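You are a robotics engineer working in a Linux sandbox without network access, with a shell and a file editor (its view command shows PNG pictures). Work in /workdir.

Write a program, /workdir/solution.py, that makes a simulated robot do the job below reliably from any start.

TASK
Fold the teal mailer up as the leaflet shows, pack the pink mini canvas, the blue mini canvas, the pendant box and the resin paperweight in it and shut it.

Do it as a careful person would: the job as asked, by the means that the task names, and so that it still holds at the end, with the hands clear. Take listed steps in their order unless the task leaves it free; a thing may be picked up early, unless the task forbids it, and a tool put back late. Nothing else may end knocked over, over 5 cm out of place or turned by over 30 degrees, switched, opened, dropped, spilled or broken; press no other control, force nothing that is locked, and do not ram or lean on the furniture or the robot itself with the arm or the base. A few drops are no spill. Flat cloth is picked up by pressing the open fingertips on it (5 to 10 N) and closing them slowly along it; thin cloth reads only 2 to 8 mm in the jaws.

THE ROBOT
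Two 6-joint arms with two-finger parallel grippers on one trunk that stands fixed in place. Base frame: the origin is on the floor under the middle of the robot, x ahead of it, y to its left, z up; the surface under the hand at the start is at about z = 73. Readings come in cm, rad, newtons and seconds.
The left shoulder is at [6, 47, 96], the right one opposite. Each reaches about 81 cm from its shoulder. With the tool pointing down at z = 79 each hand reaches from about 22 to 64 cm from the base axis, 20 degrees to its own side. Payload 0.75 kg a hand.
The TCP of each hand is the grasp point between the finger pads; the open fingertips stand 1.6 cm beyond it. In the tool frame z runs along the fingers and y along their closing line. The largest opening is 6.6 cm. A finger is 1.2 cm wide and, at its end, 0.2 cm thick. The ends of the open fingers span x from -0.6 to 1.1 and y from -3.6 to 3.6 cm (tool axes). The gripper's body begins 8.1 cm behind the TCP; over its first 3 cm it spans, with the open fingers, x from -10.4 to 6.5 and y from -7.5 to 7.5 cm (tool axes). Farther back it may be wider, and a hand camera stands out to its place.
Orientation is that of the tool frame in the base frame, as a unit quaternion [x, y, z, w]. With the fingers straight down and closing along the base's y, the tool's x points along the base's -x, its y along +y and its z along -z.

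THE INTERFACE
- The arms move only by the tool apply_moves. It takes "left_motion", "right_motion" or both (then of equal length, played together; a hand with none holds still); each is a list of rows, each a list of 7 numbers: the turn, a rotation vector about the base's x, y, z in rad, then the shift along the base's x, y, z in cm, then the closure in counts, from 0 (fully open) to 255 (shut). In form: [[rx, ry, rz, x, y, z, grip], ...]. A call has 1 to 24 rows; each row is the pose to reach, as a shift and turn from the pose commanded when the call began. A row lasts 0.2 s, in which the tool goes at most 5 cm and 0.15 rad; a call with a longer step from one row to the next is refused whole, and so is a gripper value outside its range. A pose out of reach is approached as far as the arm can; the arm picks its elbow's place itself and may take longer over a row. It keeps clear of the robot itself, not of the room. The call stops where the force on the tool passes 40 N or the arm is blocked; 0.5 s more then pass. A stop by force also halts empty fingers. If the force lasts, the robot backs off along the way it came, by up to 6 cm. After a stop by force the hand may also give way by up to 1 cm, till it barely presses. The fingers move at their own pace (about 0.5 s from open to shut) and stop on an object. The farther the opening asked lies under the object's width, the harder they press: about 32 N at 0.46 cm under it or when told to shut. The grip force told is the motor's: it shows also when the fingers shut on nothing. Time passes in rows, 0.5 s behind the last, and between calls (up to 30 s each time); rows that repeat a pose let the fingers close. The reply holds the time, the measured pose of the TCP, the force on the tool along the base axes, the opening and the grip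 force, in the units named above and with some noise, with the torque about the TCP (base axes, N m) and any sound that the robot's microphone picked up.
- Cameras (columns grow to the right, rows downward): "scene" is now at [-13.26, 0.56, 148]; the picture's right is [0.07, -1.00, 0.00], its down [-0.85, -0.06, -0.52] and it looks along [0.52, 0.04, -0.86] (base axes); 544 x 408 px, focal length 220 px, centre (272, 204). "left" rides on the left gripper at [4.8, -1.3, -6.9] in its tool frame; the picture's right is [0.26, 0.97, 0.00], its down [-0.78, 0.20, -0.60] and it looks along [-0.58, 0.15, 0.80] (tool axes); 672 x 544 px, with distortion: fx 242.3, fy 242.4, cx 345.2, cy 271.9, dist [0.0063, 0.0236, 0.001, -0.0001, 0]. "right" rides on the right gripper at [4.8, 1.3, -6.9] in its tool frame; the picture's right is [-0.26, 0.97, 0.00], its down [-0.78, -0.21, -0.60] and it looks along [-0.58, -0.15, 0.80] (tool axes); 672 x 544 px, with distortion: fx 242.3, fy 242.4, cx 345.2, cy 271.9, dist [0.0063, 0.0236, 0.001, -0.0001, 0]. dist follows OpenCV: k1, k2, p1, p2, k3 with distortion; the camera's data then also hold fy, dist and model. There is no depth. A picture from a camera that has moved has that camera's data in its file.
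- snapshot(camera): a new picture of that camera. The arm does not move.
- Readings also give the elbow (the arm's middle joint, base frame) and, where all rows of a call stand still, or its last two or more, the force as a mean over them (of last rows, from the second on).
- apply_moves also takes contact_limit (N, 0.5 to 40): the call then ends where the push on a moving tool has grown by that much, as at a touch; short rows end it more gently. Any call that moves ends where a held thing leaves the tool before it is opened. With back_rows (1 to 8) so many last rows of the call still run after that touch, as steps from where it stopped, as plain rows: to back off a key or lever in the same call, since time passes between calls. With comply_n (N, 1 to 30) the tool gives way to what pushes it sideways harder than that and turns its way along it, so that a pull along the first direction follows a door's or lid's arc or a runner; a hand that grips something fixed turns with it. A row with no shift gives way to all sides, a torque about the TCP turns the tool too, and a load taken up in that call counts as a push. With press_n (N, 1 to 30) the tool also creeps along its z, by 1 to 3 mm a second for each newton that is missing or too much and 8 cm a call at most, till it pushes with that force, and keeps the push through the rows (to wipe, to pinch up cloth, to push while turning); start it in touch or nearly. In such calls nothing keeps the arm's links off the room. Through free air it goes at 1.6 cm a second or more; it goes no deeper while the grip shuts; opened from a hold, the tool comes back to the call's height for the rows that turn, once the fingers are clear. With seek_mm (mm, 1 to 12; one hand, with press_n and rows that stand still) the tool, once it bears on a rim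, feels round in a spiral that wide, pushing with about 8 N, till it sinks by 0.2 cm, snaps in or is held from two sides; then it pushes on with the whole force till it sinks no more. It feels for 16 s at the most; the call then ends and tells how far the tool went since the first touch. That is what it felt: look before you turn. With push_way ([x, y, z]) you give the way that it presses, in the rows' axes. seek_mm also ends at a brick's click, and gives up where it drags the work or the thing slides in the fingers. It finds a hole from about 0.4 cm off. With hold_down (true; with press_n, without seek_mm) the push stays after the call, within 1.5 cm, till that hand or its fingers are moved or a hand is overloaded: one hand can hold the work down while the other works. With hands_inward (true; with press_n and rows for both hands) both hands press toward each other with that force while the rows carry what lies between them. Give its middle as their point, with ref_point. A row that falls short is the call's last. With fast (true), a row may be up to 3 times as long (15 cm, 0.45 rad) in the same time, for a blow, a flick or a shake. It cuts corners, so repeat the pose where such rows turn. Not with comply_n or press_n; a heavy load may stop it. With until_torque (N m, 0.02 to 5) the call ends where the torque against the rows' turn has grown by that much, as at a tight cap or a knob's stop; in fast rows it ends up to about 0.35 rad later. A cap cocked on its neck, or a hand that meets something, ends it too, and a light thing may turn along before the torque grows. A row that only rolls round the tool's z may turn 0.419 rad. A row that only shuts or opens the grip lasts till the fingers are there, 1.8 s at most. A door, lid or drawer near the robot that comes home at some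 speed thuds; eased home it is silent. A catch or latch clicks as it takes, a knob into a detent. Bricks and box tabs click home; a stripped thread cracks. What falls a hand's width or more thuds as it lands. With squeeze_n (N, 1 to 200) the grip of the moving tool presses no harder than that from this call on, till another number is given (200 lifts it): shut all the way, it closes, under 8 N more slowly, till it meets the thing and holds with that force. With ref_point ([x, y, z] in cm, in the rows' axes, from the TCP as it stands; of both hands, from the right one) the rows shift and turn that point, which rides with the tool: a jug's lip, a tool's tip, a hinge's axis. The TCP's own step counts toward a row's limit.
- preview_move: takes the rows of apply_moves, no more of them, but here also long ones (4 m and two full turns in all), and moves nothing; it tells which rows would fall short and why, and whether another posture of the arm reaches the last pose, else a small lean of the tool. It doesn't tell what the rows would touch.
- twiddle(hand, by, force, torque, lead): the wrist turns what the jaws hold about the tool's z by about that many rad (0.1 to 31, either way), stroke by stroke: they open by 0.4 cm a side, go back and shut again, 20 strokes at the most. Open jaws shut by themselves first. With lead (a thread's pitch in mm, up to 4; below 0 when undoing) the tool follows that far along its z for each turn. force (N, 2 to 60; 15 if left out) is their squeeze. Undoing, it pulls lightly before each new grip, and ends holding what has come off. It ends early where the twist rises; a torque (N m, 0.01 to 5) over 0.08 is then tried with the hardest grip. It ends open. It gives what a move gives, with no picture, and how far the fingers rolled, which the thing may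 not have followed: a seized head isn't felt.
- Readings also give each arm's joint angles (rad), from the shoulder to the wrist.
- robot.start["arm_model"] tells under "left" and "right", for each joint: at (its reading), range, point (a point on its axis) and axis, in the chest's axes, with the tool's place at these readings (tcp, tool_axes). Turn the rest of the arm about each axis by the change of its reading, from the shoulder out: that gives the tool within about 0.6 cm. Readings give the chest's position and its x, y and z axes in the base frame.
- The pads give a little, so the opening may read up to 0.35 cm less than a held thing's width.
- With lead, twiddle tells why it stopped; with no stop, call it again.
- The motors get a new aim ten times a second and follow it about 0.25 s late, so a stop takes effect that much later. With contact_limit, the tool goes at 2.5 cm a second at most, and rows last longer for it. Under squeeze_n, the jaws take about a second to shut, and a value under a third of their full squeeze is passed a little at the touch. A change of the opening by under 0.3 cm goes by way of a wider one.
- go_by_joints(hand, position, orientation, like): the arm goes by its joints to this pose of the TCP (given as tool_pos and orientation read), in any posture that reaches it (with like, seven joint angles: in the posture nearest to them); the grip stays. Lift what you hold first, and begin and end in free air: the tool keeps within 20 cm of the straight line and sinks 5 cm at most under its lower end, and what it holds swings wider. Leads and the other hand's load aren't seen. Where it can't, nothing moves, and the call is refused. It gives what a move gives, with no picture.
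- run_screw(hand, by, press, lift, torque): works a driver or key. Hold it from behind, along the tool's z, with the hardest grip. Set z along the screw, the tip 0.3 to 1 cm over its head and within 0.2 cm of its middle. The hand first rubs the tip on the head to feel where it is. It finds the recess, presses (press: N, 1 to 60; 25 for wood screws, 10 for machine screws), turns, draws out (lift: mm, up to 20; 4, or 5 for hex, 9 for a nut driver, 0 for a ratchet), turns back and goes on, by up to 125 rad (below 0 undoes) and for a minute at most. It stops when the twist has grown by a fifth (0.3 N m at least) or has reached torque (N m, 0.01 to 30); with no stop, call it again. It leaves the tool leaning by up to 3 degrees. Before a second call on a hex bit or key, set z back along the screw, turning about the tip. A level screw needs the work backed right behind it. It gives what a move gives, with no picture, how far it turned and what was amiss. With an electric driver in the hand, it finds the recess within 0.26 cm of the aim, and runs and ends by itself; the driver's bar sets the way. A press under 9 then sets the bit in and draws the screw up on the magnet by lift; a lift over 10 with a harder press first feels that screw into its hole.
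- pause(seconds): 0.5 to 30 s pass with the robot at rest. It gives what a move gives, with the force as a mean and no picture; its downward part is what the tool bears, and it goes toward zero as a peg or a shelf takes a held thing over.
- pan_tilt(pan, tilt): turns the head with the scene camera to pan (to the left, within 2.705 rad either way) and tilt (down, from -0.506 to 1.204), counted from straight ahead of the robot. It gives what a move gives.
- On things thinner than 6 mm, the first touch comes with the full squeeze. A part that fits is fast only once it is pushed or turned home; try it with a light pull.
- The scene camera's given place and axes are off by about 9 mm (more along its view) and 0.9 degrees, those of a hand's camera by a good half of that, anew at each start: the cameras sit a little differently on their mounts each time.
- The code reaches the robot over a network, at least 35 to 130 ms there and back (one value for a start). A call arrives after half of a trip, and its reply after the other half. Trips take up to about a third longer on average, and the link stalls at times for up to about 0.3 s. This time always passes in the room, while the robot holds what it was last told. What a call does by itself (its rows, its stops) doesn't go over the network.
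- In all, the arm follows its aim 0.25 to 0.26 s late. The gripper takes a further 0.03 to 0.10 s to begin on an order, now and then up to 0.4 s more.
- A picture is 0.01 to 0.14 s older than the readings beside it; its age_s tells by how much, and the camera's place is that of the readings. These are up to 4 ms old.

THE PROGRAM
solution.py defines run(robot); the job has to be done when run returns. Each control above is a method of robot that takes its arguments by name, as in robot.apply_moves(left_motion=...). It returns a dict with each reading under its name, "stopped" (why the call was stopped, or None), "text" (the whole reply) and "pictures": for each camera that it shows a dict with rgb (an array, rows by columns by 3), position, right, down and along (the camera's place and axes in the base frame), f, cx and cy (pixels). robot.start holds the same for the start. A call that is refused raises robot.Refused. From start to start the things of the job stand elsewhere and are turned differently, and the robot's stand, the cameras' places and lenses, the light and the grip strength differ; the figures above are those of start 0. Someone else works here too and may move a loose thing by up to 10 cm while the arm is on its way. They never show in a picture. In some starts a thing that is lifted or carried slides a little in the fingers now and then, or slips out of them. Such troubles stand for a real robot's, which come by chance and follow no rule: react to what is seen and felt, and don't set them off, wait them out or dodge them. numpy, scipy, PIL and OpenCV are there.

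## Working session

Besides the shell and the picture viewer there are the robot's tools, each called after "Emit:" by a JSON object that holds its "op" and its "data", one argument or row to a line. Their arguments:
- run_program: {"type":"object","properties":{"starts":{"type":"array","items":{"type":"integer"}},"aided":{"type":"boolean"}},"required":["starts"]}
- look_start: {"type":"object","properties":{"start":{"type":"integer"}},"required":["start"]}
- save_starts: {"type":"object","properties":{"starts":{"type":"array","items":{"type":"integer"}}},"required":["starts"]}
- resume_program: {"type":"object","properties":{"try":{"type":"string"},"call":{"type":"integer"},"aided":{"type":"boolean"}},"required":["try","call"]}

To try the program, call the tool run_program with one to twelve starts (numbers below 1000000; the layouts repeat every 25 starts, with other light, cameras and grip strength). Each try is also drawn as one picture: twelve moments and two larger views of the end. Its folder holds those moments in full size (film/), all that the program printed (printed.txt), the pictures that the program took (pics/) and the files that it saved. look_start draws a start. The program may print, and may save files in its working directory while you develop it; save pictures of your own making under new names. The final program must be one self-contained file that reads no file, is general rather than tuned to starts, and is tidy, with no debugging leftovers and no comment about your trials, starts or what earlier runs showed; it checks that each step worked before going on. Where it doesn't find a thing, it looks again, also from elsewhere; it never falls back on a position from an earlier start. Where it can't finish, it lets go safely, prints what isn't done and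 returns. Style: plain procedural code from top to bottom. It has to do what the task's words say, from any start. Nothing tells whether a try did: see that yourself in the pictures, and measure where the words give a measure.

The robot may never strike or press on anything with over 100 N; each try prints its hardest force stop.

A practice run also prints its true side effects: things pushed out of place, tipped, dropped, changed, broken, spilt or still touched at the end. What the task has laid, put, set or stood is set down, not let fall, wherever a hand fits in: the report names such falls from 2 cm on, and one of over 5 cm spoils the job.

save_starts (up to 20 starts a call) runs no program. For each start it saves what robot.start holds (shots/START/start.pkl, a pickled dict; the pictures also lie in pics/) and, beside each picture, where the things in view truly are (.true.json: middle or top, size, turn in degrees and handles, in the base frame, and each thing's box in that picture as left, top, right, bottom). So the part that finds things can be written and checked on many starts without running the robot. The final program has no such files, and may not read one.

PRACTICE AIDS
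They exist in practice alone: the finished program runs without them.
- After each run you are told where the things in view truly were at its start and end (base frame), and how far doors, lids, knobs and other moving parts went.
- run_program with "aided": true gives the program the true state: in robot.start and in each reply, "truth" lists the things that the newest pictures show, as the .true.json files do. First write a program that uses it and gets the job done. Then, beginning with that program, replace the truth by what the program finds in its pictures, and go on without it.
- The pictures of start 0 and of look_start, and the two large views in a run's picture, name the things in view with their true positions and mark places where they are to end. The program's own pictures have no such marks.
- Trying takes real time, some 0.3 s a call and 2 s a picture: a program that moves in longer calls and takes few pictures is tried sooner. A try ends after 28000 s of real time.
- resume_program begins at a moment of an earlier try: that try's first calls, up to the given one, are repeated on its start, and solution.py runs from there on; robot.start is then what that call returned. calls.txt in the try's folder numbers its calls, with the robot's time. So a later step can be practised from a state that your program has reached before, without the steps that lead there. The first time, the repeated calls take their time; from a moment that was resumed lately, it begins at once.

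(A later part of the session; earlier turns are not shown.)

```bash
cd /workdir/dev; cat p_ops.py
```

```text
# ---------------------------------------------------------------- sliding and holding the mailer
HUB = (38.5, 39.0)


def pressing(force):
    return {'press_n': force, 'push_way': [0, 0, -1], 'touching': True}


def press_down(hand, T, force, **options):
    """Sets the fingertips down at a pose and presses."""
    move(hand, shifted(T, UP * 1.2))
    settle(hand, shifted(T, UP * 1.2), 0.15)
    move(hand, shifted(T, UP * 0.1), step=1)
    return move(hand, *[aim_of(hand)] * 5, **pressing(force), **options)


def lift_off(hand, by=5, grip=None, **options):
    move(hand, shifted(aim_of(hand), UP * 1.2), touching=True, grip=grip, **options)
    rebase(hand)
    move(hand, shifted(aim_of(hand), UP * by))


def clear_height():
    """How high the tool must be to pass over the mailer."""
    return TABLE + (28 if S['angles'].get('back', 0) > 15 else 11)


def middle_of(M):
    """The point about which the flat blank turns in the least room, and its yaw."""
    return np.array([*(M @ [0, 5, 0, 1])[:2], yaw_of(M)])


def ride(stops):
    """Mailer poses, a small step apart, through stops of its middle and yaw."""
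    way = []
    for a, b in zip(stops, stops[1:]):
        a, b = np.array(a), np.array(b)
        count = int(max(np.linalg.norm(b[:2] - a[:2]) / 2.5, abs(b[2] - a[2]) / 6)) + 1
        way += [flat_pose(*(a + (b - a) * i / count)) @ pose(np.eye(3), [0, -5, 0]) for i in range(1, count + 1)]
    return way


def see_mailer(loose=None, wide=1):
    return look('left', loose, wide) or look('left', loose, 3) or find_mailer(loose)


def drag(spots, shift, turn):
    """Presses the open fingertips on one of these spots of the flat blank and drags it. The fingers slip, so they go farther than it should."""
    def stroke(spot, s):
        start = middle_of(S['mailer'])
        way = [S['mailer']] + ride([start, start + [*(1.15 * shift), turn]])
        turns = [turn_about(UP, turn * f) @ frame(-UP, [0, s, 0]) for f in np.linspace(-0.3, 0.7, len(way))]
        return [M @ pose(R, [*spot, CARD] - R @ tip_of()) for M, R in zip(way, turns)]

    def cost(choice):
        way = stroke(*choice)
        return strain('left', way[::3] + way[-1:]) + max(0, 33 - min(T[0, 3] for T in way)) + 0.02 * np.linalg.norm(choice[0])

    choice = min([(spot, s) for spot in spots for s in (1, -1)], key=cost)
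    before = S['mailer']
    travel('left', shifted(stroke(*choice)[0], UP * 7), TABLE + 9, grip=0)
    if not see_mailer(wide=2) or np.linalg.norm(gap(before, S['mailer']) * [20, 20, 20, 1, 1, 1]) > 3 or true_pose('left')[2, 3] > TABLE + 12:
        return
    way = stroke(*choice)
    press_down('left', way[0], 7)
    sunk = aim_of('left')[2, 3] - way[0][2, 3]
    move('left', *[shifted(T, UP * sunk) for T in way[1:]], step=2.6, turn=0.14, led=False, **pressing(7))
    show('dragged')
    lift_off('left')
    find_mailer()


def bring_blank():
    """Drags the flat blank to where it can be turned, and turns it till its front wall points roughly along the arm."""
    for _ in range(9):
        x, y, yaw = middle_of(S['mailer'])
        shift = np.array(HUB) - (x, y)
        turn = min((wrap(goal - yaw) for goal in (-22, 183)), key=abs)
        if np.linalg.norm(shift) > (4 if abs(turn) > 22 else 6):
            drag([(0, 0), (0, 8), (0, 16), (7, 0), (-7, 0), (14, 0), (-14, 0), (0, -7)], shift, 0)
        elif abs(turn) > 22:
            drag([(12.2 * a, 5.9 * b) for a in (1, -1) for b in (1, -1)], shift, np.clip(turn, -60, 60))
        else:
            return True
    return False


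# ---------------------------------------------------------------- bending flaps
# A hinge is a point on a crease and the way the flat flap points from it, in the mailer frame.
FRONT = (np.array([-2.4, -5.9, 0]), np.array([0, -1.0, 0]))
NOTCH = (np.array([0, -5.9, 0]), FRONT[1])


def rolled(out, s, roll):
    """The tool's turn with the fingers across a crease, leaning inward by roll; the finger s is the outer one."""
    return frame(-UP * cosine(roll) + out * sine(roll), s * (out * cosine(roll) + UP * sine(roll)))


def arc(out, angle):
    return out * cosine(angle) + UP * sine(angle)


def on_flap(hinge, s, angle, radius=2.9):
    """The tool's pose with the fingers along a flap that stands at this angle, and their tips this far from the crease."""
    return at(hinge[0] + UP * CARD / 2 + radius * arc(hinge[1], angle), rolled(hinge[1], s, angle - 90), tip_of())


def better_way_round(way_of):
    """Which of the hand's two ways round suits a way; way_of gives the poses for each."""
    return min((1, -1), key=lambda s: strain('left', way_of(s)))


def lift_edge(hinge, name, depth):
    """Raises a flat flap: one fingertip presses behind its crease, the other catches its edge, and the hand rolls over.
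    Gives the roll up to which the edge was held."""
    crease, out = hinge
    spot = crease - out * min(6.35 - depth, 1.45)
    s = better_way_round(lambda s: [at(spot + UP * 4, rolled(out, s, r), tip_of(-s)) for r in (0, 42, -50)])
    if np.linalg.norm(where('left', tip_of(-s)) - spot) > 9:
        travel('left', at(spot + UP * 6, rolled(out, s, -2.6), tip_of(-s)), clear_height(), grip=0)
    move('left', at(spot + UP * 4, rolled(out, s, -2.6), tip_of(-s)), grip=0)
    if not (look('left', {name: 8}, 2) or look('left', {name: 20}, 3)):
        find_mailer({name: 20})
        return 0
    move('left', at(spot + UP * 2, rolled(out, s, -2.6), tip_of(-s)))
    held = 0
    if press_down('left', at(spot + UP * 0.2, rolled(out, s, -2.6), tip_of(-s)), 13, led=False):
        move('left', aim_of('left'), aim_of('left'), grip=counts(depth - 0.7), squeeze_n=11, led=False, **pressing(13))
        tip = tip_of(-s, S['now']['left_grip_width'])
        pivot = (np.linalg.inv(S['mailer']) @ aim_of('left') @ [*tip, 1])[:3]
        for roll in (2, 4.5, 7, 10, 14, 19, 26, 34, 42):
            pivot[2] = (np.linalg.inv(S['mailer']) @ aim_of('left') @ [*tip, 1])[2]
            move('left', at(pivot - out * 0.06 * (roll + 2.6), rolled(out, s, roll), tip), turn=0.06, led=False, **pressing(13))
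            if S['now']['left_grip_force'] < 3:
                break
            held = roll
    show('rolled %s' % held)
    S['angles'][name] = max(S['angles'].get(name, 0), 0.68 * held - 7)
    lift_off('left', 4, grip=0, squeeze_n=200)
    move('left', at(spot + UP * 7, rolled(out, s, 0), tip_of(-s)))
    return held


def raise_flap(hinge, name, depth):
    """Lifts a flap's edge, a little more with each try, till a finger fits under it."""
    for _ in range(10):
        if lift_edge(hinge, name, depth) >= 26 and see_mailer({name: 14}, 3) and S['angles'][name] > 11:
            return True
    return False


def take_flap(hinge, name, s):
    """Pinches a raised flap, and gives the angle at which the hand then holds it (None if it does not)."""
    crease, out = hinge
    angle = S['angles'][name]
    if angle < 42:
        outer = tip_of(s)
        travel('left', at(crease + out * 8 + UP * 3, rolled(out, s, -58), outer), clear_height(), grip=0)
        if not look('left', {name: 8}, 2):
            return None
        move('left', at(crease + out * 6.5 + UP * 0.5, rolled(out, s, -58), outer))
        settle('left', at(crease + out * 6.5 + UP * 0.5, rolled(out, s, -58), outer))
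        move('left', at(crease + out * 2.6 + UP * 0.5, rolled(out, s, -58), outer), step=1.5)
        play({'left': [(at(crease + out * (2.6 - 0.3 * f) + UP * (0.5 + 2 * f), rolled(out, s, -58 + 13 * f), tip_of(s, 6.6 * (1 - f))), int(255 * f))
                       for f in np.linspace(0.1, 1, 8)]}, touching=True, squeeze_n=200)
        angle = 45
    else:
        angle = max(angle, 52)
        travel('left', on_flap(hinge, s, angle, 8.5), clear_height(), grip=counts(4.0))
        if not look('left', {name: 8}, 2):
            return None
        angle = max(S['angles'][name], 52)
        move('left', on_flap(hinge, s, angle, 7), on_flap(hinge, s, angle))
        settle('left', on_flap(hinge, s, angle))
    move('left', *[on_flap(hinge, s, angle)] * 3, grip=255, squeeze_n=200, touching=True)
    S['angles'][name] = angle
    show('taken')
    return angle


def bend(hinge, name, s, to):
    angle = S['angles'][name]
    S['angles'][name] = to
    return move('left', *[on_flap(hinge, s, a) for a in np.linspace(angle, to, int(abs(to - angle) / 8) + 2)[1:]], touching=True, turn=0.09)


def leave_flap(hinge, name, s, rest):
    """Eases the held flap back to where it will rest, and lets go."""
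    bend(hinge, name, s, max(rest, 55))
    move('left', aim_of('left'), aim_of('left'), grip=counts(4.0), touching=True)
    rebase('left')
    move('left', on_flap(hinge, s, max(rest, 55), 9))
    S['angles'][name] = rest


def slide_way(start, goal, by):
    """The mailer's poses on its way from one pose to another, turning by so many degrees."""
    a, b = middle_of(start), middle_of(goal)
    b[2] = a[2] + by
    return ride([a, *([(*HUB, a[2]), (*HUB, b[2])] if abs(by) > 40 and S['angles'].get('back', 0) < 40 else []), b])


def fold_front(goal):
    """Takes the raised front wall, bends it far over and slides the blank by it to the goal."""
    start = S['mailer']
    by = wrap(yaw_of(goal) - yaw_of(start))

    def carried(s):
        grasp = np.linalg.inv(S['mailer']) @ on_flap(FRONT, s, 84)
        return [M @ grasp for M in slide_way(S['mailer'], goal, by)]

    s = better_way_round(lambda s: [on_flap(FRONT, s, a) for a in (32, 90, 147, 84)] + carried(s)[::3] + carried(s)[-1:])
    if take_flap(FRONT, 'front', s) is None:
        return False
    bend(FRONT, 'front', s, 147)
    wait(24)
    show('front')
    bend(FRONT, 'front', s, 84)
    move('left', *carried(s), touching=True)
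    S['mailer'] = goal
    show('carried')
    leave_flap(FRONT, 'front', s, 84)


# ---------------------------------------------------------------- the ears
def wall_of(ear):
    return 'front' if ear[0] == 'f' else 'back'


def on_ear(ear, s, slant, wall, angle, back=0.0):
    """The tool's pose on an ear, for these angles of its wall and itself. The fingers come over its top edge, or slanted from its tip."""
    sx, sy = 1 if ear[-1] == 'R' else -1, 1 if ear[0] == 'b' else -1
    turns, shifts = fold({wall_of(ear): wall, ear: angle})
    k, out = NAMES.index(ear), np.array([sx * sine(slant), sy * cosine(slant), 0])
    return at(turns[k] @ (np.array([sx * 11.7, sy * 8.9, 0]) + back * out) + shifts[k], turns[k] @ frame(-out, s * UP), tip_of())


def stepwise(stops, size=8):
    """Points between the stops, a small step apart."""
    stops = np.array(stops, float)
    return [a + (b - a) * f for a, b in zip(stops, stops[1:]) for f in np.linspace(0, 1, int(np.abs(b - a).max() / size) + 2)[1:]]


def work_ear(ear, stops, slants):
    """Pinches an ear and takes it through these angles of its wall and itself."""
    wall = wall_of(ear)

    def now():
        return S['angles'].get(wall, 0), S['angles'].get(ear, 0)

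    s, slant = min([(s, slant) for s in (1, -1) for slant in slants],
                   key=lambda c: strain('left', [on_ear(ear, *c, *now(), 7)] + [on_ear(ear, *c, *a) for a in [now()] + stops]))
    print(ear, s, slant)
    travel('left', on_ear(ear, s, slant, *now(), 7), clear_height(), grip=counts(4.0))
    if not look('left', {ear: 8, wall: 8, 'lid': 4}, 2):
        return False
    move('left', on_ear(ear, s, slant, *now(), 4.5), on_ear(ear, s, slant, *now()))
    settle('left', on_ear(ear, s, slant, *now()))
    move('left', *[on_ear(ear, s, slant, *now())] * 3, grip=255, squeeze_n=200, touching=True)
    show('ear taken')
    for stop in stops:
        move('left', *[shifted(on_ear(ear, s, slant, *a), UP * 0.3) for a in stepwise([now(), stop])], touching=True, turn=0.09)
        S['angles'].update({wall: stop[0], ear: stop[1]})
        snapshot('scene'); show('ear at %s' % (stop,))
        if max(stop) > 120:
            wait(24 if stop[0] > 120 else 12)
    move('left', aim_of('left'), aim_of('left'), grip=counts(4.0), touching=True)
    rebase('left')
    move('left', on_ear(ear, s, slant, *now(), 7))
    snapshot('scene'); show('left it')
    return look('left', {ear: 14, wall: 14, 'lid': 4}, 2)


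def fold_back():
    hinge = (np.array([9.5, 8.3, 0]), np.array([1.0, 0, 0]))
    if not raise_flap(hinge, 'bearR', 5.4):
        return False
    checkpoint('earlifted')
    s = better_way_round(lambda s: [on_flap(hinge, s, a) for a in (32, 90, 115)])
    if take_flap(hinge, 'bearR', s) is None:
        return False
    bend(hinge, 'bearR', s, 110)
    leave_flap(hinge, 'bearR', s, 55)
    show('ear up')
    checkpoint('earup')
    return work_ear('bearR', [(45, 25), (90, 0), (143, -18), (62, 0), (62, 142), (84, 86)], [50])


def carry(goal, by=None):
    """Slides the mailer by its standing front wall."""
    by = wrap(yaw_of(goal) - yaw_of(S['mailer'])) if by is None else by
    rest = S['angles']['front']

    def carried(s):
        grasp = np.linalg.inv(S['mailer']) @ on_flap(FRONT, s, max(rest, 52))
        return [M @ grasp for M in slide_way(S['mailer'], goal, by)]

    s = better_way_round(lambda s: [on_flap(FRONT, s, rest, 8.5)] + carried(s)[::3] + carried(s)[-1:])
    if take_flap(FRONT, 'front', s) is None:
        return False
    move('left', *carried(s), touching=True)
    S['mailer'] = goal
    leave_flap(FRONT, 'front', s, rest)
    return see_mailer({'front': 8}, 2)


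# ---------------------------------------------------------------- the side walls
def outward(side):
    return np.array([1.0 if side == 'R' else -1.0, 0, 0])


def side_angles(side, outer, roll):
    top = np.interp(roll, (0, 60, 150, 180), (0, 8, 12, 90))
    return {'outer' + side: outer, 'top' + side: top, 'inner' + side: roll - top}


def side_point(side, outer, roll, x, up=0.0):
    """The point of a side's inner wall that lay at x in the flat blank."""
    return on_panel(side_angles(side, outer, roll), 'inner' + side, x * outward(side)[0], 0, up)


def on_side(side, s, outer, roll, x=18.9):
    return at(side_point(side, outer, roll, x), rolled(outward(side), s, outer + roll - 90), tip_of())


def roll_of(side):
    return S['angles'].get('top' + side, 0) + S['angles'].get('inner' + side, 0)


def side_doubts(side, doubt=8):
    return {'outer' + side: doubt, 'top' + side: 3, 'inner' + side: doubt}


def raise_side(side, foot):
    """Takes the inner wall, tips the mailer up on its other end and lets it buckle at the outer wall's crease."""
    out, name = outward(side), 'inner' + side
    hinge = (out * 16.2, out)

    def tipped(s, slope, outer, roll, shove):
        turn = turn_about(np.cross(out, UP), slope)
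        tip = pose(turn, turn @ out * foot - out * (foot + shove))
        return S['mailer'] @ tip @ np.linalg.inv(S['mailer']) @ on_side(side, s, outer, roll)

    stops = [(0, 0, 45, 0), (20, 0, 22, 0), (63, 0, 22, 0), (63, 13, 62, 0.5), (40, 34, 62, 1.0), (15, 58, 62, 1.2), (0, 76, 62, 1.2), (0, 105, 65, 1.2), (0, 62, 45, 1.2)]
    s = better_way_round(lambda s: [on_side(side, s, 0, 32)] + [tipped(s, *a) for a in stops])
    if take_flap(hinge, name, s) is None:
        return False
    for a, b in zip(stops, stops[1:]):
        move('left', *[tipped(s, *c) for c in stepwise([a, b])], touching=True, turn=0.09)
        snapshot('scene'); show('side at %s' % (b,))
        if b[1] > 100:
            wait(15)
    S['mailer'] = shifted(S['mailer'], S['mailer'][:3, :3] @ out * -1.2)
    move('left', aim_of('left'), aim_of('left'), grip=counts(4.0), touching=True)
    rebase('left')
    move('left', on_side(side, s, 62, 45, 25))
    S['angles'].update(side_angles(side, 62, 45))
    return look('left', side_doubts(side), 2)


def roll_side(side):
    """Pushes the inner wall over with the back of a finger, then squeezes the double wall."""
    out = outward(side)
    edge = side_point(side, S['angles']['outer' + side], roll_of(side), 21.9)

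    def over(s, edge, gap=0.0):
        return at(edge + 2.1 * arc(out, -23) + arc(out, 67) * (0.2 + gap), rolled(out, s, 45), tip_of(-s))

    def pushing(s, lean):
        return at(side_point(side, 90, 85, 20.2, -0.6), rolled(out, s, lean), tip_of(-s))

    def astride(s, roll):
        inner = side_point(side, 90, roll, 20.2, -0.2)
        outer = out * 10.15 + UP * min(inner[2], 4.0)
        lean = np.degrees(np.arctan2((outer - inner)[2], (outer - inner) @ out))
        return at((inner + outer) / 2, rolled(out, s, lean), tip_of()), counts(np.linalg.norm(outer - inner))

    s = better_way_round(lambda s: [over(s, edge, 2), pushing(s, 45), pushing(s, -20)])
    move('left', shifted(over(s, edge, 2), UP * 4 - out * 2), over(s, edge, 1.5), grip=0)
    settle('left', over(s, edge, 1.5))
    snapshot('left'); show('over')
    move('left', over(s, edge, -0.4), over(s, out * 7.5 + UP * min(edge[2] - 0.8, 9.7)), touching=True, step=1.5)
    snapshot('left'); snapshot('scene'); show('ceiling')
    move('left', over(s, out * 4.6 + UP * 8.3), pushing(s, 40), touching=True, step=1.5)
    snapshot('left'); snapshot('scene'); show('ceiling')
    move('left', *[pushing(s, a) for a in range(34, -21, -6)], touching=True)
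    snapshot('left'); snapshot('scene'); show('rolled')
    checkpoint('straddle')
    for rolls in ((95, 100, 112), (122, 130), (138, 146, 154), (162, 170, 178)):
        ok = play({'left': [astride(s, a) for a in rolls]}, touching=True, squeeze_n=14, step=0.7, turn=0.06)
        snapshot('left'); snapshot('scene'); show('%d' % rolls[-1])
        if not ok: return
    middle = astride(s, 180)[0]
    move('left', middle, middle, middle, grip=255, squeeze_n=20, touching=True)
    snapshot('left'); snapshot('scene'); show('squeezed')
    checkpoint('squeezed')
    move('left', shifted(middle, -UP), shifted(middle, -UP), touching=True, step=0.4)
    snapshot('scene'); show('pressed')
    move('left', middle, middle, grip=counts(4), squeeze_n=200, touching=True)
    rebase('left')
    move('left', shifted(middle, UP * 9))
    snapshot('left'); snapshot('scene'); show('off')
```

```bash
cd /workdir/dev; cat dbg.py off.py; for f in j1 j3 j4 j8 j11; do echo "#### $f"; cat $f.py; done; cat ../runs/060_start14/log.txt | cut -c1-260
```

```text
import pickle,time,os
np.set_printoptions(precision=2,suppress=True,linewidth=200)
TR={}
_note=note
def note(r):
    for e in r.get('truth',[]): TR[e['name']]=e
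    if 'truth' in r: S['truth']=r['truth']
    if r.get('stopped'): print('  STOP',str(r['stopped'])[:110])
    return _note(r)
SHORT={'front wall':'front','back wall':'back','lid':'lid','tuck flap':'tuck'}
for _s,_S in (('left','L'),('right','R')):
    for _a,_b in (('front ear','fear'),('back ear','bear'),('outer wall','outer'),('wall top','top'),('inner wall','inner'),('lid wing','wing')): SHORT[_s+' '+_a]=_b+_S
def tangles(cur=True):
    return {SHORT[e['name'][12:]]:e['now'] for e in (S.get('truth',[]) if cur else TR.values()) if 'now' in e}
def fmt(d,lim=1.5): return ' '.join(f"{n}={a:.0f}" for n,a in sorted(d.items()) if abs(a)>=lim)
def angs():
    m=TR.get('teal mailer'); s='' if m is None else f"{m['centre']} y{m['yaw']:.0f} t{m['tilt']:.0f} "
    return s+fmt(tangles())
def extra(r):
    return [l[:260] for l in r['text'].split('\n') if not any(l.startswith(k) for k in ('t:','left_','right_','chest','head','left joints','right joints','stops so'))]
def show(tag,h='left',tip=None):
    r=S['now']; tip=tip_of() if tip is None else tip
    print(f"{NC[0]} {tag} {h[0]} {where(h,tip).round(1)} F{np.array(r[h+'_ft_force']).round(0)} w{r[h+'_grip_width']:.1f} | {angs()}",*extra(r))
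def true_mailer():
    m=TR['teal mailer']; S['mailer']=flat_pose(*m['centre'][:2],m['yaw'])
_look=look; NL=[0]
def look(hand,*a,**k):
    t=time.process_time(); M0=S['mailer']; A0=dict(S['angles']); g0=np.linalg.inv(M0)@true_pose(hand)@S['mount'][hand]
    ok=_look(hand,*a,**k); pic,cam,ang,n,tot=S['fit']; M=S['mailer']; m=TR.get('teal mailer'); ta=tangles()
    e='' if m is None else f"err {M[:2,3]-m['centre'][:2]} {wrap(yaw_of(M)-m['yaw']):.1f}"
    d=' '.join(f"{q}={v:.0f}"+(f"({ta[q]:.0f})" if q in ta else '') for q,v in ang.items() if q in ((a[0] if a else k.get('loose')) or {}))
    print(f"{NC[0]} look{NL[0]} {hand[0]} {'ok' if ok else 'FAIL'} {n}/{tot} {e} {d} {time.process_time()-t:.1f}s")
    pickle.dump(dict(pic={q:v for q,v in pic.items() if q not in('white','teal','light','is_teal','grid')},guess=g0,before=A0,cam=cam,angles=ang,args=(a,k),truth=tangles(False),hand=hand,ok=ok),open(f'look{NL[0]:03d}.pkl','wb')); NL[0]+=1
    if not ok and CHEAT:
        snapshot('scene'); true_mailer(); S['angles'].update(tangles()); return True
    return ok
CHEAT=False
NC=[0]
class Spy:
    def __init__(s,r): s.r=r; s.start=r.start; s.Refused=r.Refused
    def __getattr__(s,n):
        def f(**k):
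            NC[0]+=1; return getattr(s.r,n)(**k)
        return f
def checkpoint(name):
    print('CHECKPOINT',name,NC[0],'t',S['now']['t'])
    pickle.dump(({k:v for k,v in S.items() if k not in('robot','now','fit')},NC[0],TR),open(f'cp_{name}.pkl','wb'))
def restore(robot,path):
    st,NC[0],tr=pickle.load(open(path,'rb')); S.update(st); TR.update(tr); S['robot']=Spy(robot); note(robot.start); S.setdefault('usual',dict(S['twist']))
_print=print; _log=open('log.txt','a')
def print(*a,**k): _print(*a,file=_log,flush=True)
import pickle
for f in 'p_head p_model p_see p_finger p_arm p_move p_look p_ops'.split(): exec(open(f'/workdir/dev/{f}.py').read())
np.set_printoptions(precision=2,suppress=True,linewidth=200)
def cp(path):
    st,_,tr=pickle.load(open('/workdir/runs/'+path+'.pkl','rb')); S.update(st); return tr
def _box(x,y,z,d=0.9):
    g=np.array(np.meshgrid(*[np.linspace(a,b,int((b-a)/d)+2) for a,b in (x,y,z)],indexing='ij')).reshape(3,-1).T
    lo,hi=g.min(0),g.max(0); return g[((g==lo)|(g==hi)).any(1)]
PARTS={'rail':_box((-2,2.3),(-7.5,7.5),(-11.7,-8.1)),'cube':_box((4,6.5),(-2.3,2.3),(-10,-7)),'wrist':_box((-2.5,2.5),(-2.5,2.5),(-24,-11.7)),
 'box':_box((-2.2,2.2),(-2.3,2.3),(-1.6,1.6))@turn_about([0,1,0],-30).T+[-8.5,0,-10.9]}
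def finger_points(w,s):
    P=[]
    for t in np.arange(0,9.7,0.5):
        x0,x1=max(-0.2-0.03*t-0.3*max(0,t-3),-1.8),min(0.85+0.21*t,1.9); y1=min(0.2+0.416*t,3.1)
        P+=[(x,s*(w/2+y),1.64-t) for x in np.linspace(x0,x1,4) for y in np.linspace(0,y1,4)]
    return np.array(P)
FAR=[cv2.distanceTransform((CHART!=k).astype(np.uint8),cv2.DIST_L2,5)/20 for k in range(len(NAMES))]
def clearance(T,angles,w=0.3,skip=(),skip_fingers=()):
    """T: tool pose in the mailer frame -> sorted list of (gap, part, panel)"""
    out=[]; sh=fold(angles)
    for part,P in {**PARTS,'f+':finger_points(w,1),'f-':finger_points(w,-1)}.items():
        Q=P@T[:3,:3].T+T[:3,3]; out.append((round(Q[:,2].min(),1),part,'table'))
        for k,n in enumerate(NAMES):
            if n in skip or (part[0]=='f' and n in skip_fingers): continue
            L=(Q-sh[1][k])@sh[0][k]; c=np.clip((L[:,0]+24)*20,0,959).astype(int); r=np.clip((L[:,1]+14)*20,0,899).astype(int)
            out.append((round(max(0,np.hypot(FAR[k][r,c],L[:,2]).min()-0.14),1),part,n))
    return sorted(out)
def rel(T): return np.linalg.inv(S['mailer'])@T
def worst(lst,n=3): return ' '.join(f'{g:.1f}:{p}/{q}' for g,p,q in lst[:n])
HANDPTS=np.vstack(list(PARTS.values()))[::7]
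def trouble(hand,poses,detail=False):
    q,w=posture(hand,poses[0]); T=as_read(hand,poses[0]); lo,hi=S['chain'][hand]['range'].T; qs=[]; bad=w
    for goal in poses:
        for T in between(T,as_read(hand,goal),8,0.3):
            q1,miss=inverse(S['chain'][hand],T,q); jump=np.abs(q1-q).max(); q=q1; qs.append(q)
            P=HANDPTS@T[:3,:3].T+T[:3,3]; wr=T[:3,3]-20*T[:3,2]; d=np.linalg.norm(wr-S['chain'][hand]['points'][1])
            low=P[P[:,2]<90]
            bad=max(bad,miss+3*max(0,0.15-np.minimum(q-lo,hi-q).min())+(0.3*max(0,22-low[:,0].min()) if len(low) else 0)+0.2*max(0,24-d)+0.3*max(0,d-58)+max(0,jump-0.6)+0.05*abs(q[3]))
            if bad>3 and not detail: return bad
    return (bad,np.degrees(np.array(qs))) if detail else bad
def footprint(M,angles):
    P=rim_points(fold(angles),np.array([0,0,50.]),RIM)[0]@M[:3,:3].T+M[:3,3]; return P.min(0),P.max(0)
#### j1
CHEAT=True
def tilted(side, slope):
    """The mailer's pose when it is tipped up on a side wall's crease."""
    out = outward(side)
    turn = turn_about(np.cross(UP, out), slope)
    return S['mailer'] @ pose(turn, out * 9.82 - turn @ out * 9.82)

def crease_sides(goal):
    rest = S['angles']['front']
    by = wrap(yaw_of(goal) - yaw_of(S['mailer']))
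    def grasp(s):
        return np.linalg.inv(S['mailer']) @ on_flap(FRONT, s, rest)
    s = better_way_round(lambda s: [on_flap(FRONT, s, rest, 8.5), goal @ grasp(s)])
    take_flap(FRONT, 'front', s)
    g = grasp(s)
    move('left', *[M @ g for M in slide_way(S['mailer'], goal, by)], touching=True)
    S['mailer'] = goal
    for side in 'RL':
        for a,b in ((0,20),(20,45),(45,68)):
            move('left', *[tilted(side, c) @ g for c in np.linspace(a,b,5)[1:]], touching=True, turn=0.09)
            snapshot('scene'); show('tilt %s %d'%(side,b))
        wait(20)
        move('left', *[tilted(side, c) @ g for c in np.linspace(68,0,12)[1:]], touching=True, turn=0.09)
        snapshot('scene'); show('back')
    leave_flap(FRONT, 'front', s, rest)
    S['angles'].update(outerR=40,outerL=40)
    return see_mailer({'front': 8,'outerR':20,'outerL':20,'back':8}, 2)
def run(robot):
    restore(robot,'/workdir/runs/045_start14/cp_fearR.pkl')
    print(crease_sides(flat_pose(40,40,90))); checkpoint('creased'); snapshot('scene'); show('end')
#### j3
CHEAT=True
def on_wing(side, s, back, lid=0, wing=0, x=7.4, slant=30):
    turns, shifts = fold({'back': back, 'lid': lid, 'wing' + side: wing})
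    k, out = NAMES.index('wing' + side), outward(side)
    away = out * cosine(slant) + np.array([0, sine(slant), 0])
    return at(turns[k] @ [x * out[0], 17.3, 0] + shifts[k], turns[k] @ frame(-away, s * UP), tip_of())

def right_back(side='R'):
    a = S['angles']['back']
    s = better_way_round(lambda s: [on_wing(side, s, a, x=16), on_wing(side, s, 97)])
    travel('left', on_wing(side, s, a, x=17), TABLE + 26, grip=0)
    look('left', {'back': 8, 'lid': 3}, 2)
    a = S['angles']['back']
    move('left', on_wing(side, s, a, x=15), on_wing(side, s, a))
    move('left', *[on_wing(side, s, a)] * 3, grip=255, squeeze_n=200, touching=True)
    snapshot('scene'); show('wing taken')
    move('left', *[on_wing(side, s, c[0]) for c in stepwise([[a], [98]], 5)], touching=True, turn=0.09)
    snapshot('scene'); show('back up')
    move('left', *[on_wing(side, s, c[0]) for c in stepwise([[98], [86]], 5)], touching=True, turn=0.09)
    move('left', aim_of('left'), aim_of('left'), grip=0, touching=True)
    rebase('left')
    move('left', on_wing(side, s, 82, x=17))
    S['angles']['back'] = 76
    snapshot('scene'); show('left it')

def right_front():
    s = better_way_round(lambda s: [on_flap(FRONT, s, 70, 8.5), on_flap(FRONT, s, 92)])
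    take_flap(FRONT, 'front', s)
    goal = flat_pose(45.5, 39, 92); grasp = np.linalg.inv(S['mailer']) @ on_flap(FRONT, s, S['angles']['front'])
    move('left', *[M @ grasp for M in slide_way(S['mailer'], goal, wrap(92 - yaw_of(S['mailer'])))], touching=True)
    S['mailer'] = goal
    bend(FRONT, 'front', s, 95)
    leave_flap(FRONT, 'front', s, 88)
    S['angles']['front'] = 84
    snapshot('scene'); show('front up')

def run(robot):
    restore(robot,'/workdir/runs/049_start14/cp_bent.pkl'); snapshot('scene')
    S['angles'].update(tangles())
    right_front()
    right_back()
    S['angles'].update(tangles())
    travel('left', on_side('R', 1, 49, 55, 27), TABLE + 24, grip=0)
    look('left', side_doubts('R'), 2)
    checkpoint('upright')
    roll_side('R')
#### j4
CHEAT=True
exec(open('/workdir/dev/j3.py').read().split('def right_front')[0])
def side_angles(side, outer, roll):
    top = np.interp(roll, (0, 60, 90, 180), (0, 58, 70, 85))
    return {'outer' + side: outer, 'top' + side: top, 'inner' + side: roll - top}

def on_side(side, outer, top, x, slant=0):
    turns, shifts = fold({'outer' + side: outer, 'top' + side: top})
    k, out = NAMES.index('inner' + side), outward(side)
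    back = out * cosine(slant) + np.array([0, -sine(slant), 0])
    return at(turns[k] @ [x * out[0], -0.5, 0] + shifts[k], turns[k] @ frame(-back, -out[0] * UP), tip_of())

def bend_side(side):
    def deep(angle, x=13.9):
        return on_side(side, angle, 0, x, 20)
    travel('left', deep(38, 24.5), clear_height(), grip=counts(4.0))
    look('left', {'outer' + side: 8}, 2)
    start = S['angles']['outer' + side]
    move('left', deep(start + 2, 23), deep(start + 4, 19), deep(start + 9), step=2)
    settle('left', deep(start + 9))
    move('left', *[deep(start + 9)] * 3, grip=255, squeeze_n=200, touching=True)
    show('taken')
    for a, b in ((start + 9, 98), (98, 54)):
        move('left', *[deep(c[0]) for c in stepwise([[a], [b]])], touching=True, turn=0.09)
        snapshot('scene'); show('outer at %s' % (b,))
        if b > 90: wait(15)
    move('left', aim_of('left'), aim_of('left'), grip=counts(3), touching=True)
    rebase('left')
    move('left', deep(54, 17), on_side(side, 54, 0, 22.5))
    S['angles']['outer' + side] = 52
    look('left', {'outer' + side: 8}, 2)
    start = S['angles']['outer' + side]
    out = outward(side); sg = int(out[0])
    def prying(outer, bent, opening=1.0):
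        return at(on_panel({'outer' + side: outer}, 'outer' + side, 14.9 * sg, -0.3, CARD / 2), rolled(out, sg, outer + bent - 90), tip_of(-sg, opening))
    move('left', on_side(side, start, 0, 18), on_side(side, start, 0, 14.9))
    settle('left', on_side(side, start, 0, 14.9), 0.08, 3)
    move('left', *[prying(start, 3)] * 3, grip=counts(1.0), squeeze_n=200, touching=True)
    snapshot('left'); show('strip taken')
    stops = [(start, 3), (52, 45), (48, 106), (54, 58)]
    for a, b in zip(stops, stops[1:]):
        move('left', *[prying(*c) for c in stepwise([a, b])], touching=True, turn=0.09)
        snapshot('scene'); show('side at %s' % (b,))
        if max(b) > 90: wait(14)
    move('left', aim_of('left'), aim_of('left'), grip=counts(4.0), touching=True)
    rebase('left')
    move('left', on_side(side, 56, 56, 25))
    S['angles'].update(side_angles(side, 50, 55))
    return look('left', side_doubts(side), 2)

def right_front(goal):
    s = better_way_round(lambda s: [on_flap(FRONT, s, 70, 8.5), on_flap(FRONT, s, 92)])
    take_flap(FRONT, 'front', s)
    grasp = np.linalg.inv(S['mailer']) @ on_flap(FRONT, s, S['angles']['front'])
    move('left', *[M @ grasp for M in slide_way(S['mailer'], goal, wrap(yaw_of(goal) - yaw_of(S['mailer'])))], touching=True)
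    S['mailer'] = goal
    bend(FRONT, 'front', s, 95)
    leave_flap(FRONT, 'front', s, 88)
    S['angles']['front'] = 84
    snapshot('scene'); show('front up')

def roll_side(side):
    out = outward(side); s = int(out[0])
    edge = side_point(side, S['angles']['outer' + side], roll_of(side), 21.9)
    def over(edge, gap=0.0):
        return at(edge + 2.1 * arc(out, -23) + arc(out, 67) * (0.2 + gap), rolled(out, s, 45), tip_of(-s))
    def pushing(lean):
        return at(side_point(side, 90, 85, 20.2, -0.6), rolled(out, s, lean), tip_of(-s))
    def astride(roll):
        inner = side_point(side, 90, roll, 19.9, -0.2)
        outer = out * 10.15 + UP * min(inner[2], 4.0)
        lean = np.degrees(np.arctan2((outer - inner)[2], (outer - inner) @ out))
        return at((inner + outer) / 2, rolled(out, s, lean), tip_of()), counts(np.linalg.norm(outer - inner))
    move('left', shifted(over(edge, 2), UP * 4), over(edge, 1.5), grip=0)
    settle('left', over(edge, 1.5))
    move('left', over(edge, -0.4), over(out * 7.5 + UP * min(edge[2] - 0.8, 9.7)), touching=True, step=1.5)
    snapshot('scene'); show('ceiling')
    move('left', over(out * 4.6 + UP * 8.0), pushing(40), touching=True, step=1.5)
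    snapshot('scene'); show('ceiling')
    move('left', *[pushing(a) for a in range(34, -21, -6)], touching=True)
    snapshot('left'); show('rolled')
    checkpoint('straddle')
    for rolls in ((95, 100, 112), (122, 130), (138, 146, 154), (162, 170, 178)):
        ok = play({'left': [astride(a) for a in rolls]}, touching=True, squeeze_n=14, step=0.7, turn=0.06)
        snapshot('left'); show('%d' % rolls[-1])
        if not ok: return
    middle = astride(180)[0]
    checkpoint('astride')
    move('left', middle, middle, middle, grip=255, squeeze_n=20, touching=True)
    snapshot('left'); show('squeezed')
    move('left', middle, middle, middle, grip=255, squeeze_n=200, touching=True); show('hard')
    wait(3); snapshot('left'); show('hard')
    for d in (0.6, 1.2, 1.8):
        ok = move('left', shifted(middle, -UP * d), shifted(middle, -UP * d), touching=True, step=0.4, squeeze_n=12); show('pressed')
        snapshot('left'); show('pressed')
        if not ok: break
    move('left', middle, middle, grip=0, squeeze_n=200, touching=True)
    rebase('left')
    snapshot('left'); show('open')
    move('left', shifted(middle, UP * 9))
    snapshot('left'); snapshot('scene'); show('off')

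def run(robot):
    restore(robot,'/workdir/runs/046_start14/cp_creased.pkl')
    S['angles'].update(back=71,outerL=33,outerR=31,bearR=78)
    print(bend_side('R')); checkpoint('bent'); snapshot('scene'); show('bent')
    S['angles'].update(tangles())
    right_front(flat_pose(45.5, 39, 92))
    right_back()
    S['angles'].update(tangles())
    travel('left', on_side('R', 49, 55, 27), TABLE + 24, grip=0)
    look('left', side_doubts('R'), 2)
    checkpoint('upright')
    roll_side('R')
#### j8
CHEAT=True
exec(open('/workdir/dev/j4.py').read().split('def roll_side')[0])
def roll_side(side):
    out = outward(side); s = int(out[0]); Y=np.array([0,-0.8,0])
    edge = side_point(side, S['angles']['outer' + side], roll_of(side), 21.9)
    def over(edge, gap=0.0):
        return at(edge + Y + 2.1 * arc(out, -23) + arc(out, 67) * (0.2 + gap), rolled(out, s, 45), tip_of(-s))
    def pushing(lean):
        return at(out*5.6+UP*7.7+Y, rolled(out, s, lean), tip_of(-s))
    move('left', shifted(over(edge, 2), UP * 4), over(edge, 1.5), grip=0)
    settle('left', over(edge, 1.5))
    move('left', over(edge, -0.4), over(out * 7.5 + UP * min(edge[2] - 0.8, 9.7)), over(out * 4.6 + UP * 8.2), pushing(40), touching=True, step=1.5)
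    move('left', *[pushing(a) for a in range(34, -27, -6)], touching=True)
    S['angles'].update({'outer'+side:80,'top'+side:66,'inner'+side:5})
    look('left',{'outer'+side:6,'top'+side:6,'inner'+side:4},2)
    show('rolled',tip=tip_of(-s)); checkpoint('held')
    finish(side)
def finish(side):
    out = outward(side); s = int(out[0]); Y=np.array([0,-0.8,0])
    def astride(t,lean,tight=0.0,d=3.6):
        inner=out*9.14+UP*5.96+Y-d*arc(out,t)+arc(out,90+t)*0.2
        n=arc(out,lean); tipw=((out*9.9-inner)@out)/cosine(lean); w=(tipw if lean<0 else (out*9.9+UP*5.96-inner)@n)-tight
        return at(inner,rolled(out,s,lean),tip_of(-s,w)),counts(w)
    for steps in (((-22,-28),(-20,-28),(-20,-28)),((-10,-20),(0,-12)),((10,-4),(20,4)),((32,10),(44,14)),((56,14),(68,12)),((78,8),(86,5),(90,4)),((90,4,0.1),)*3):
        ok = play({'left': [astride(*a) for a in steps]}, touching=True, squeeze_n=14, step=0.5, turn=0.06)
        snapshot('left'); show('%d' % steps[-1][0],tip=tip_of(s,S['now']['left_grip_width']))
        if not ok: return
    checkpoint('astride')
    T=astride(90,4)[0]
    for n in (8,14):
        move('left',T,T,T,T,grip=255,squeeze_n=n,touching=True); snapshot('left'); show('sq %d'%n)
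    move('left', T, T, grip=0, squeeze_n=200, touching=True)
    rebase('left')
    move('left', shifted(T, UP * 9))
    snapshot('left'); show('off')
def run(robot):
    restore(robot,'/workdir/runs/053_start14/cp_upright.pkl')
    roll_side('R')
#### j11
CHEAT=True
def run(robot):
    restore(robot,'/workdir/runs/053_start14/cp_astride.pkl'); NC[0]=305; S['grip']['left']=255
    side='R'; out=outward(side); s=1
    p=where('left',tip_of()); S['mailer']=shifted(S['mailer'],S['mailer'][:3,:3]@[p[0]-9.5,0,0])
    g=np.linalg.inv(S['mailer'])@aim_of('left'); y0=yaw_of(S['mailer']); c=S['mailer'][:2,3]
    way=[flat_pose(*(c+(np.array([40,37])-c)*f),y0) for f in (0.5,1)]+[flat_pose(40,37,a) for a in np.linspace(y0,-90,28)[1:]]+[flat_pose(40,y,-90) for y in (34,31,28,27)]
    move('left',*[M@g for M in way],touching=True); S['mailer']=way[-1]
    snapshot('scene'); show('carried')
    p=where('left',tip_of()); S['mailer']=shifted(S['mailer'],S['mailer'][:3,:3]@[p[0]-9.5,0,0])
    d=unit([0.65,0.76,0]); f=d*cosine(30)-UP*sine(30)
    R=frame(f,np.cross(UP,d))
    apex=(S['mailer']@[9.25,-3.2,6.4,1])[:3]
    def at_r(h): return pose(R,apex+UP*h+d*1.3-UP*0.4-R@[0.85,0,1.64])
    print('x of tool',R[:,0], strain('right',[at_r(5),at_r(0)]))
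    travel('right',shifted(at_r(4),-d*6),95,grip=255)
    move('right',at_r(2.5)); print(settle('right',at_r(1.2))); snapshot('right'); show('over','right')
    checkpoint('both')
    move('left',aim_of('left'),aim_of('left'),aim_of('left'),grip=counts(1.05),squeeze_n=200,touching=True); snapshot('left'); show('soft')
    for h in (0.2,-0.4,-1.0,-1.6,-2.2,-2.8,-3.4,-4.0):
        ok=move('right',at_r(h),at_r(h),touching=True,step=0.4); snapshot('left'); show('press %s'%h,'right')
        if not ok: break
    snapshot('right'); snapshot('scene')
    move('left',*[aim_of('left')]*3,grip=255,squeeze_n=15,touching=True); snapshot('left'); show('squeezed')
    move('right',at_r(4)); move('left',aim_of('left'),aim_of('left'),grip=0,squeeze_n=200,touching=True); snapshot('left'); show('open')
308 carried l [ 8.4 -0.   2.5] F[-10.  10.   5.] w0.9 | [39.5, 28.1, 73.2] y-87 t1 back=82 bearR=90 fearL=78 front=82 innerR=118 outerR=90 topR=62
x of tool [-0.32 -0.38 -0.87] 0.04343617837566328
0.881703276713894
313 over r [ 7.6 -3.   7.5] F[-8. 10. -2.] w0.0 | [40.2, 28.5, 73.1] y-87 t0 back=82 bearR=90 fearR=90 front=82 innerR=119 outerR=90 topR=61
CHECKPOINT both 313 t 609.5
315 soft l [9.1 0.8 2.5] F[4. 6. 1.] w1.2 | [40.3, 28.4, 73.2] y-87 t0 back=82 bearR=90 fearR=90 front=82 innerR=112 outerR=90 topR=62
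317 press 0.2 r [ 7.7 -2.7  7.5] F[-16. -11.  13.] w0.0 | [40.3, 28.4, 73.2] y-87 t0 back=82 bearR=90 fearR=90 front=82 innerR=115 outerR=90 topR=62
  STOP stopped in row 3 (left hand): the held thing left the tool; the commanded pose is now the measured one
319 press -0.4 r [ 7.6 -2.6  7.5] F[1. 0. 2.] w0.0 | [40.3, 28.5, 73.2] y-87 t0 back=82 bearR=90 fearR=90 front=82 innerR=116 outerR=90 topR=62 stopped in row 3 (left hand): the held thing left the tool; the commanded pose is now the measured one
323 squeezed l [9.1 0.9 2.5] F[-3.  3.  1.] w0.9 | [40.3, 28.5, 73.2] y-87 t0 back=82 bearR=90 fearR=90 front=82 innerR=118 outerR=90 topR=62
326 open l [9.  1.  2.5] F[0. 1. 1.] w6.6 | [40.4, 28.2, 73.1] y-86 t0 back=82 bearR=89 fearR=89 front=82 innerR=89 outerR=86 topR=48
```

View /workdir/runs/060_start14/film.png

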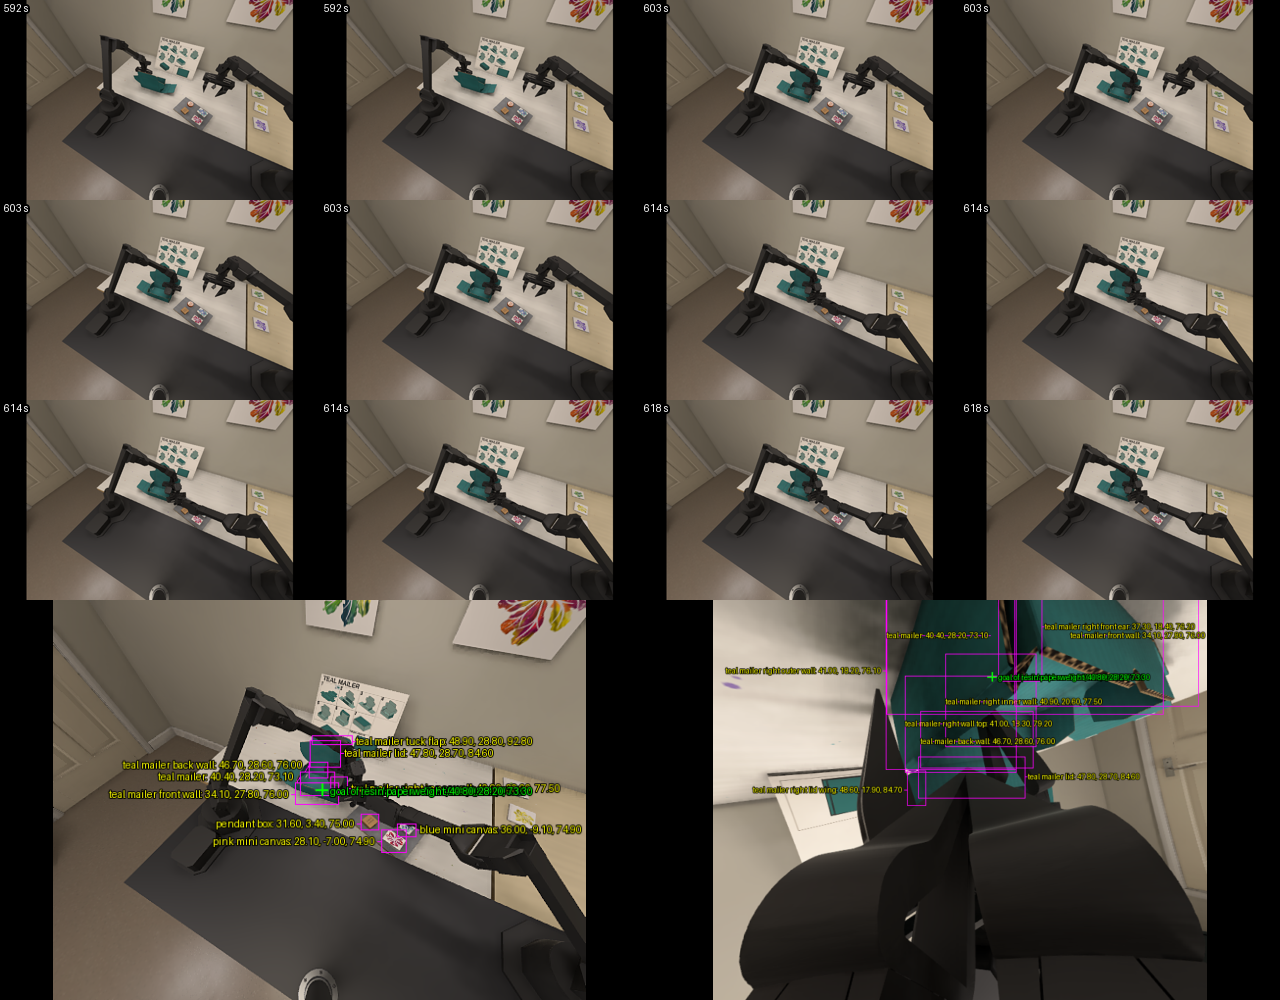

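```bash
cd /workdir/dev; P=../runs/060_start14/pics; python3 mont.py 2 1.0 $P/361_right.png $P/368_right.png $P/363_left.png $P/367_left.png; cat mont.py
```

```text
import sys,glob
from PIL import Image, ImageDraw
# usage: mont.py cols scale files...
cols=int(sys.argv[1]); sc=float(sys.argv[2]); fs=sys.argv[3:]
ims=[]
for f in fs:
    im=Image.open(f).convert('RGB')
    if ('left' in f.split('/')[-1] or 'right' in f.split('/')[-1]): im=im.rotate(180)
    im=im.resize((int(im.width*sc),int(im.height*sc)),Image.LANCZOS); ImageDraw.Draw(im).text((3,3),f.split('/')[-1],fill=(255,255,0)); ims.append(im)
w=max(i.width for i in ims);h=max(i.height for i in ims)
W=Image.new('RGB',(w*cols,h*((len(ims)+cols-1)//cols)))
for i,im in enumerate(ims): W.paste(im,(i%cols*w,i//cols*h))
W.save('/workdir/dev/m.png')
```

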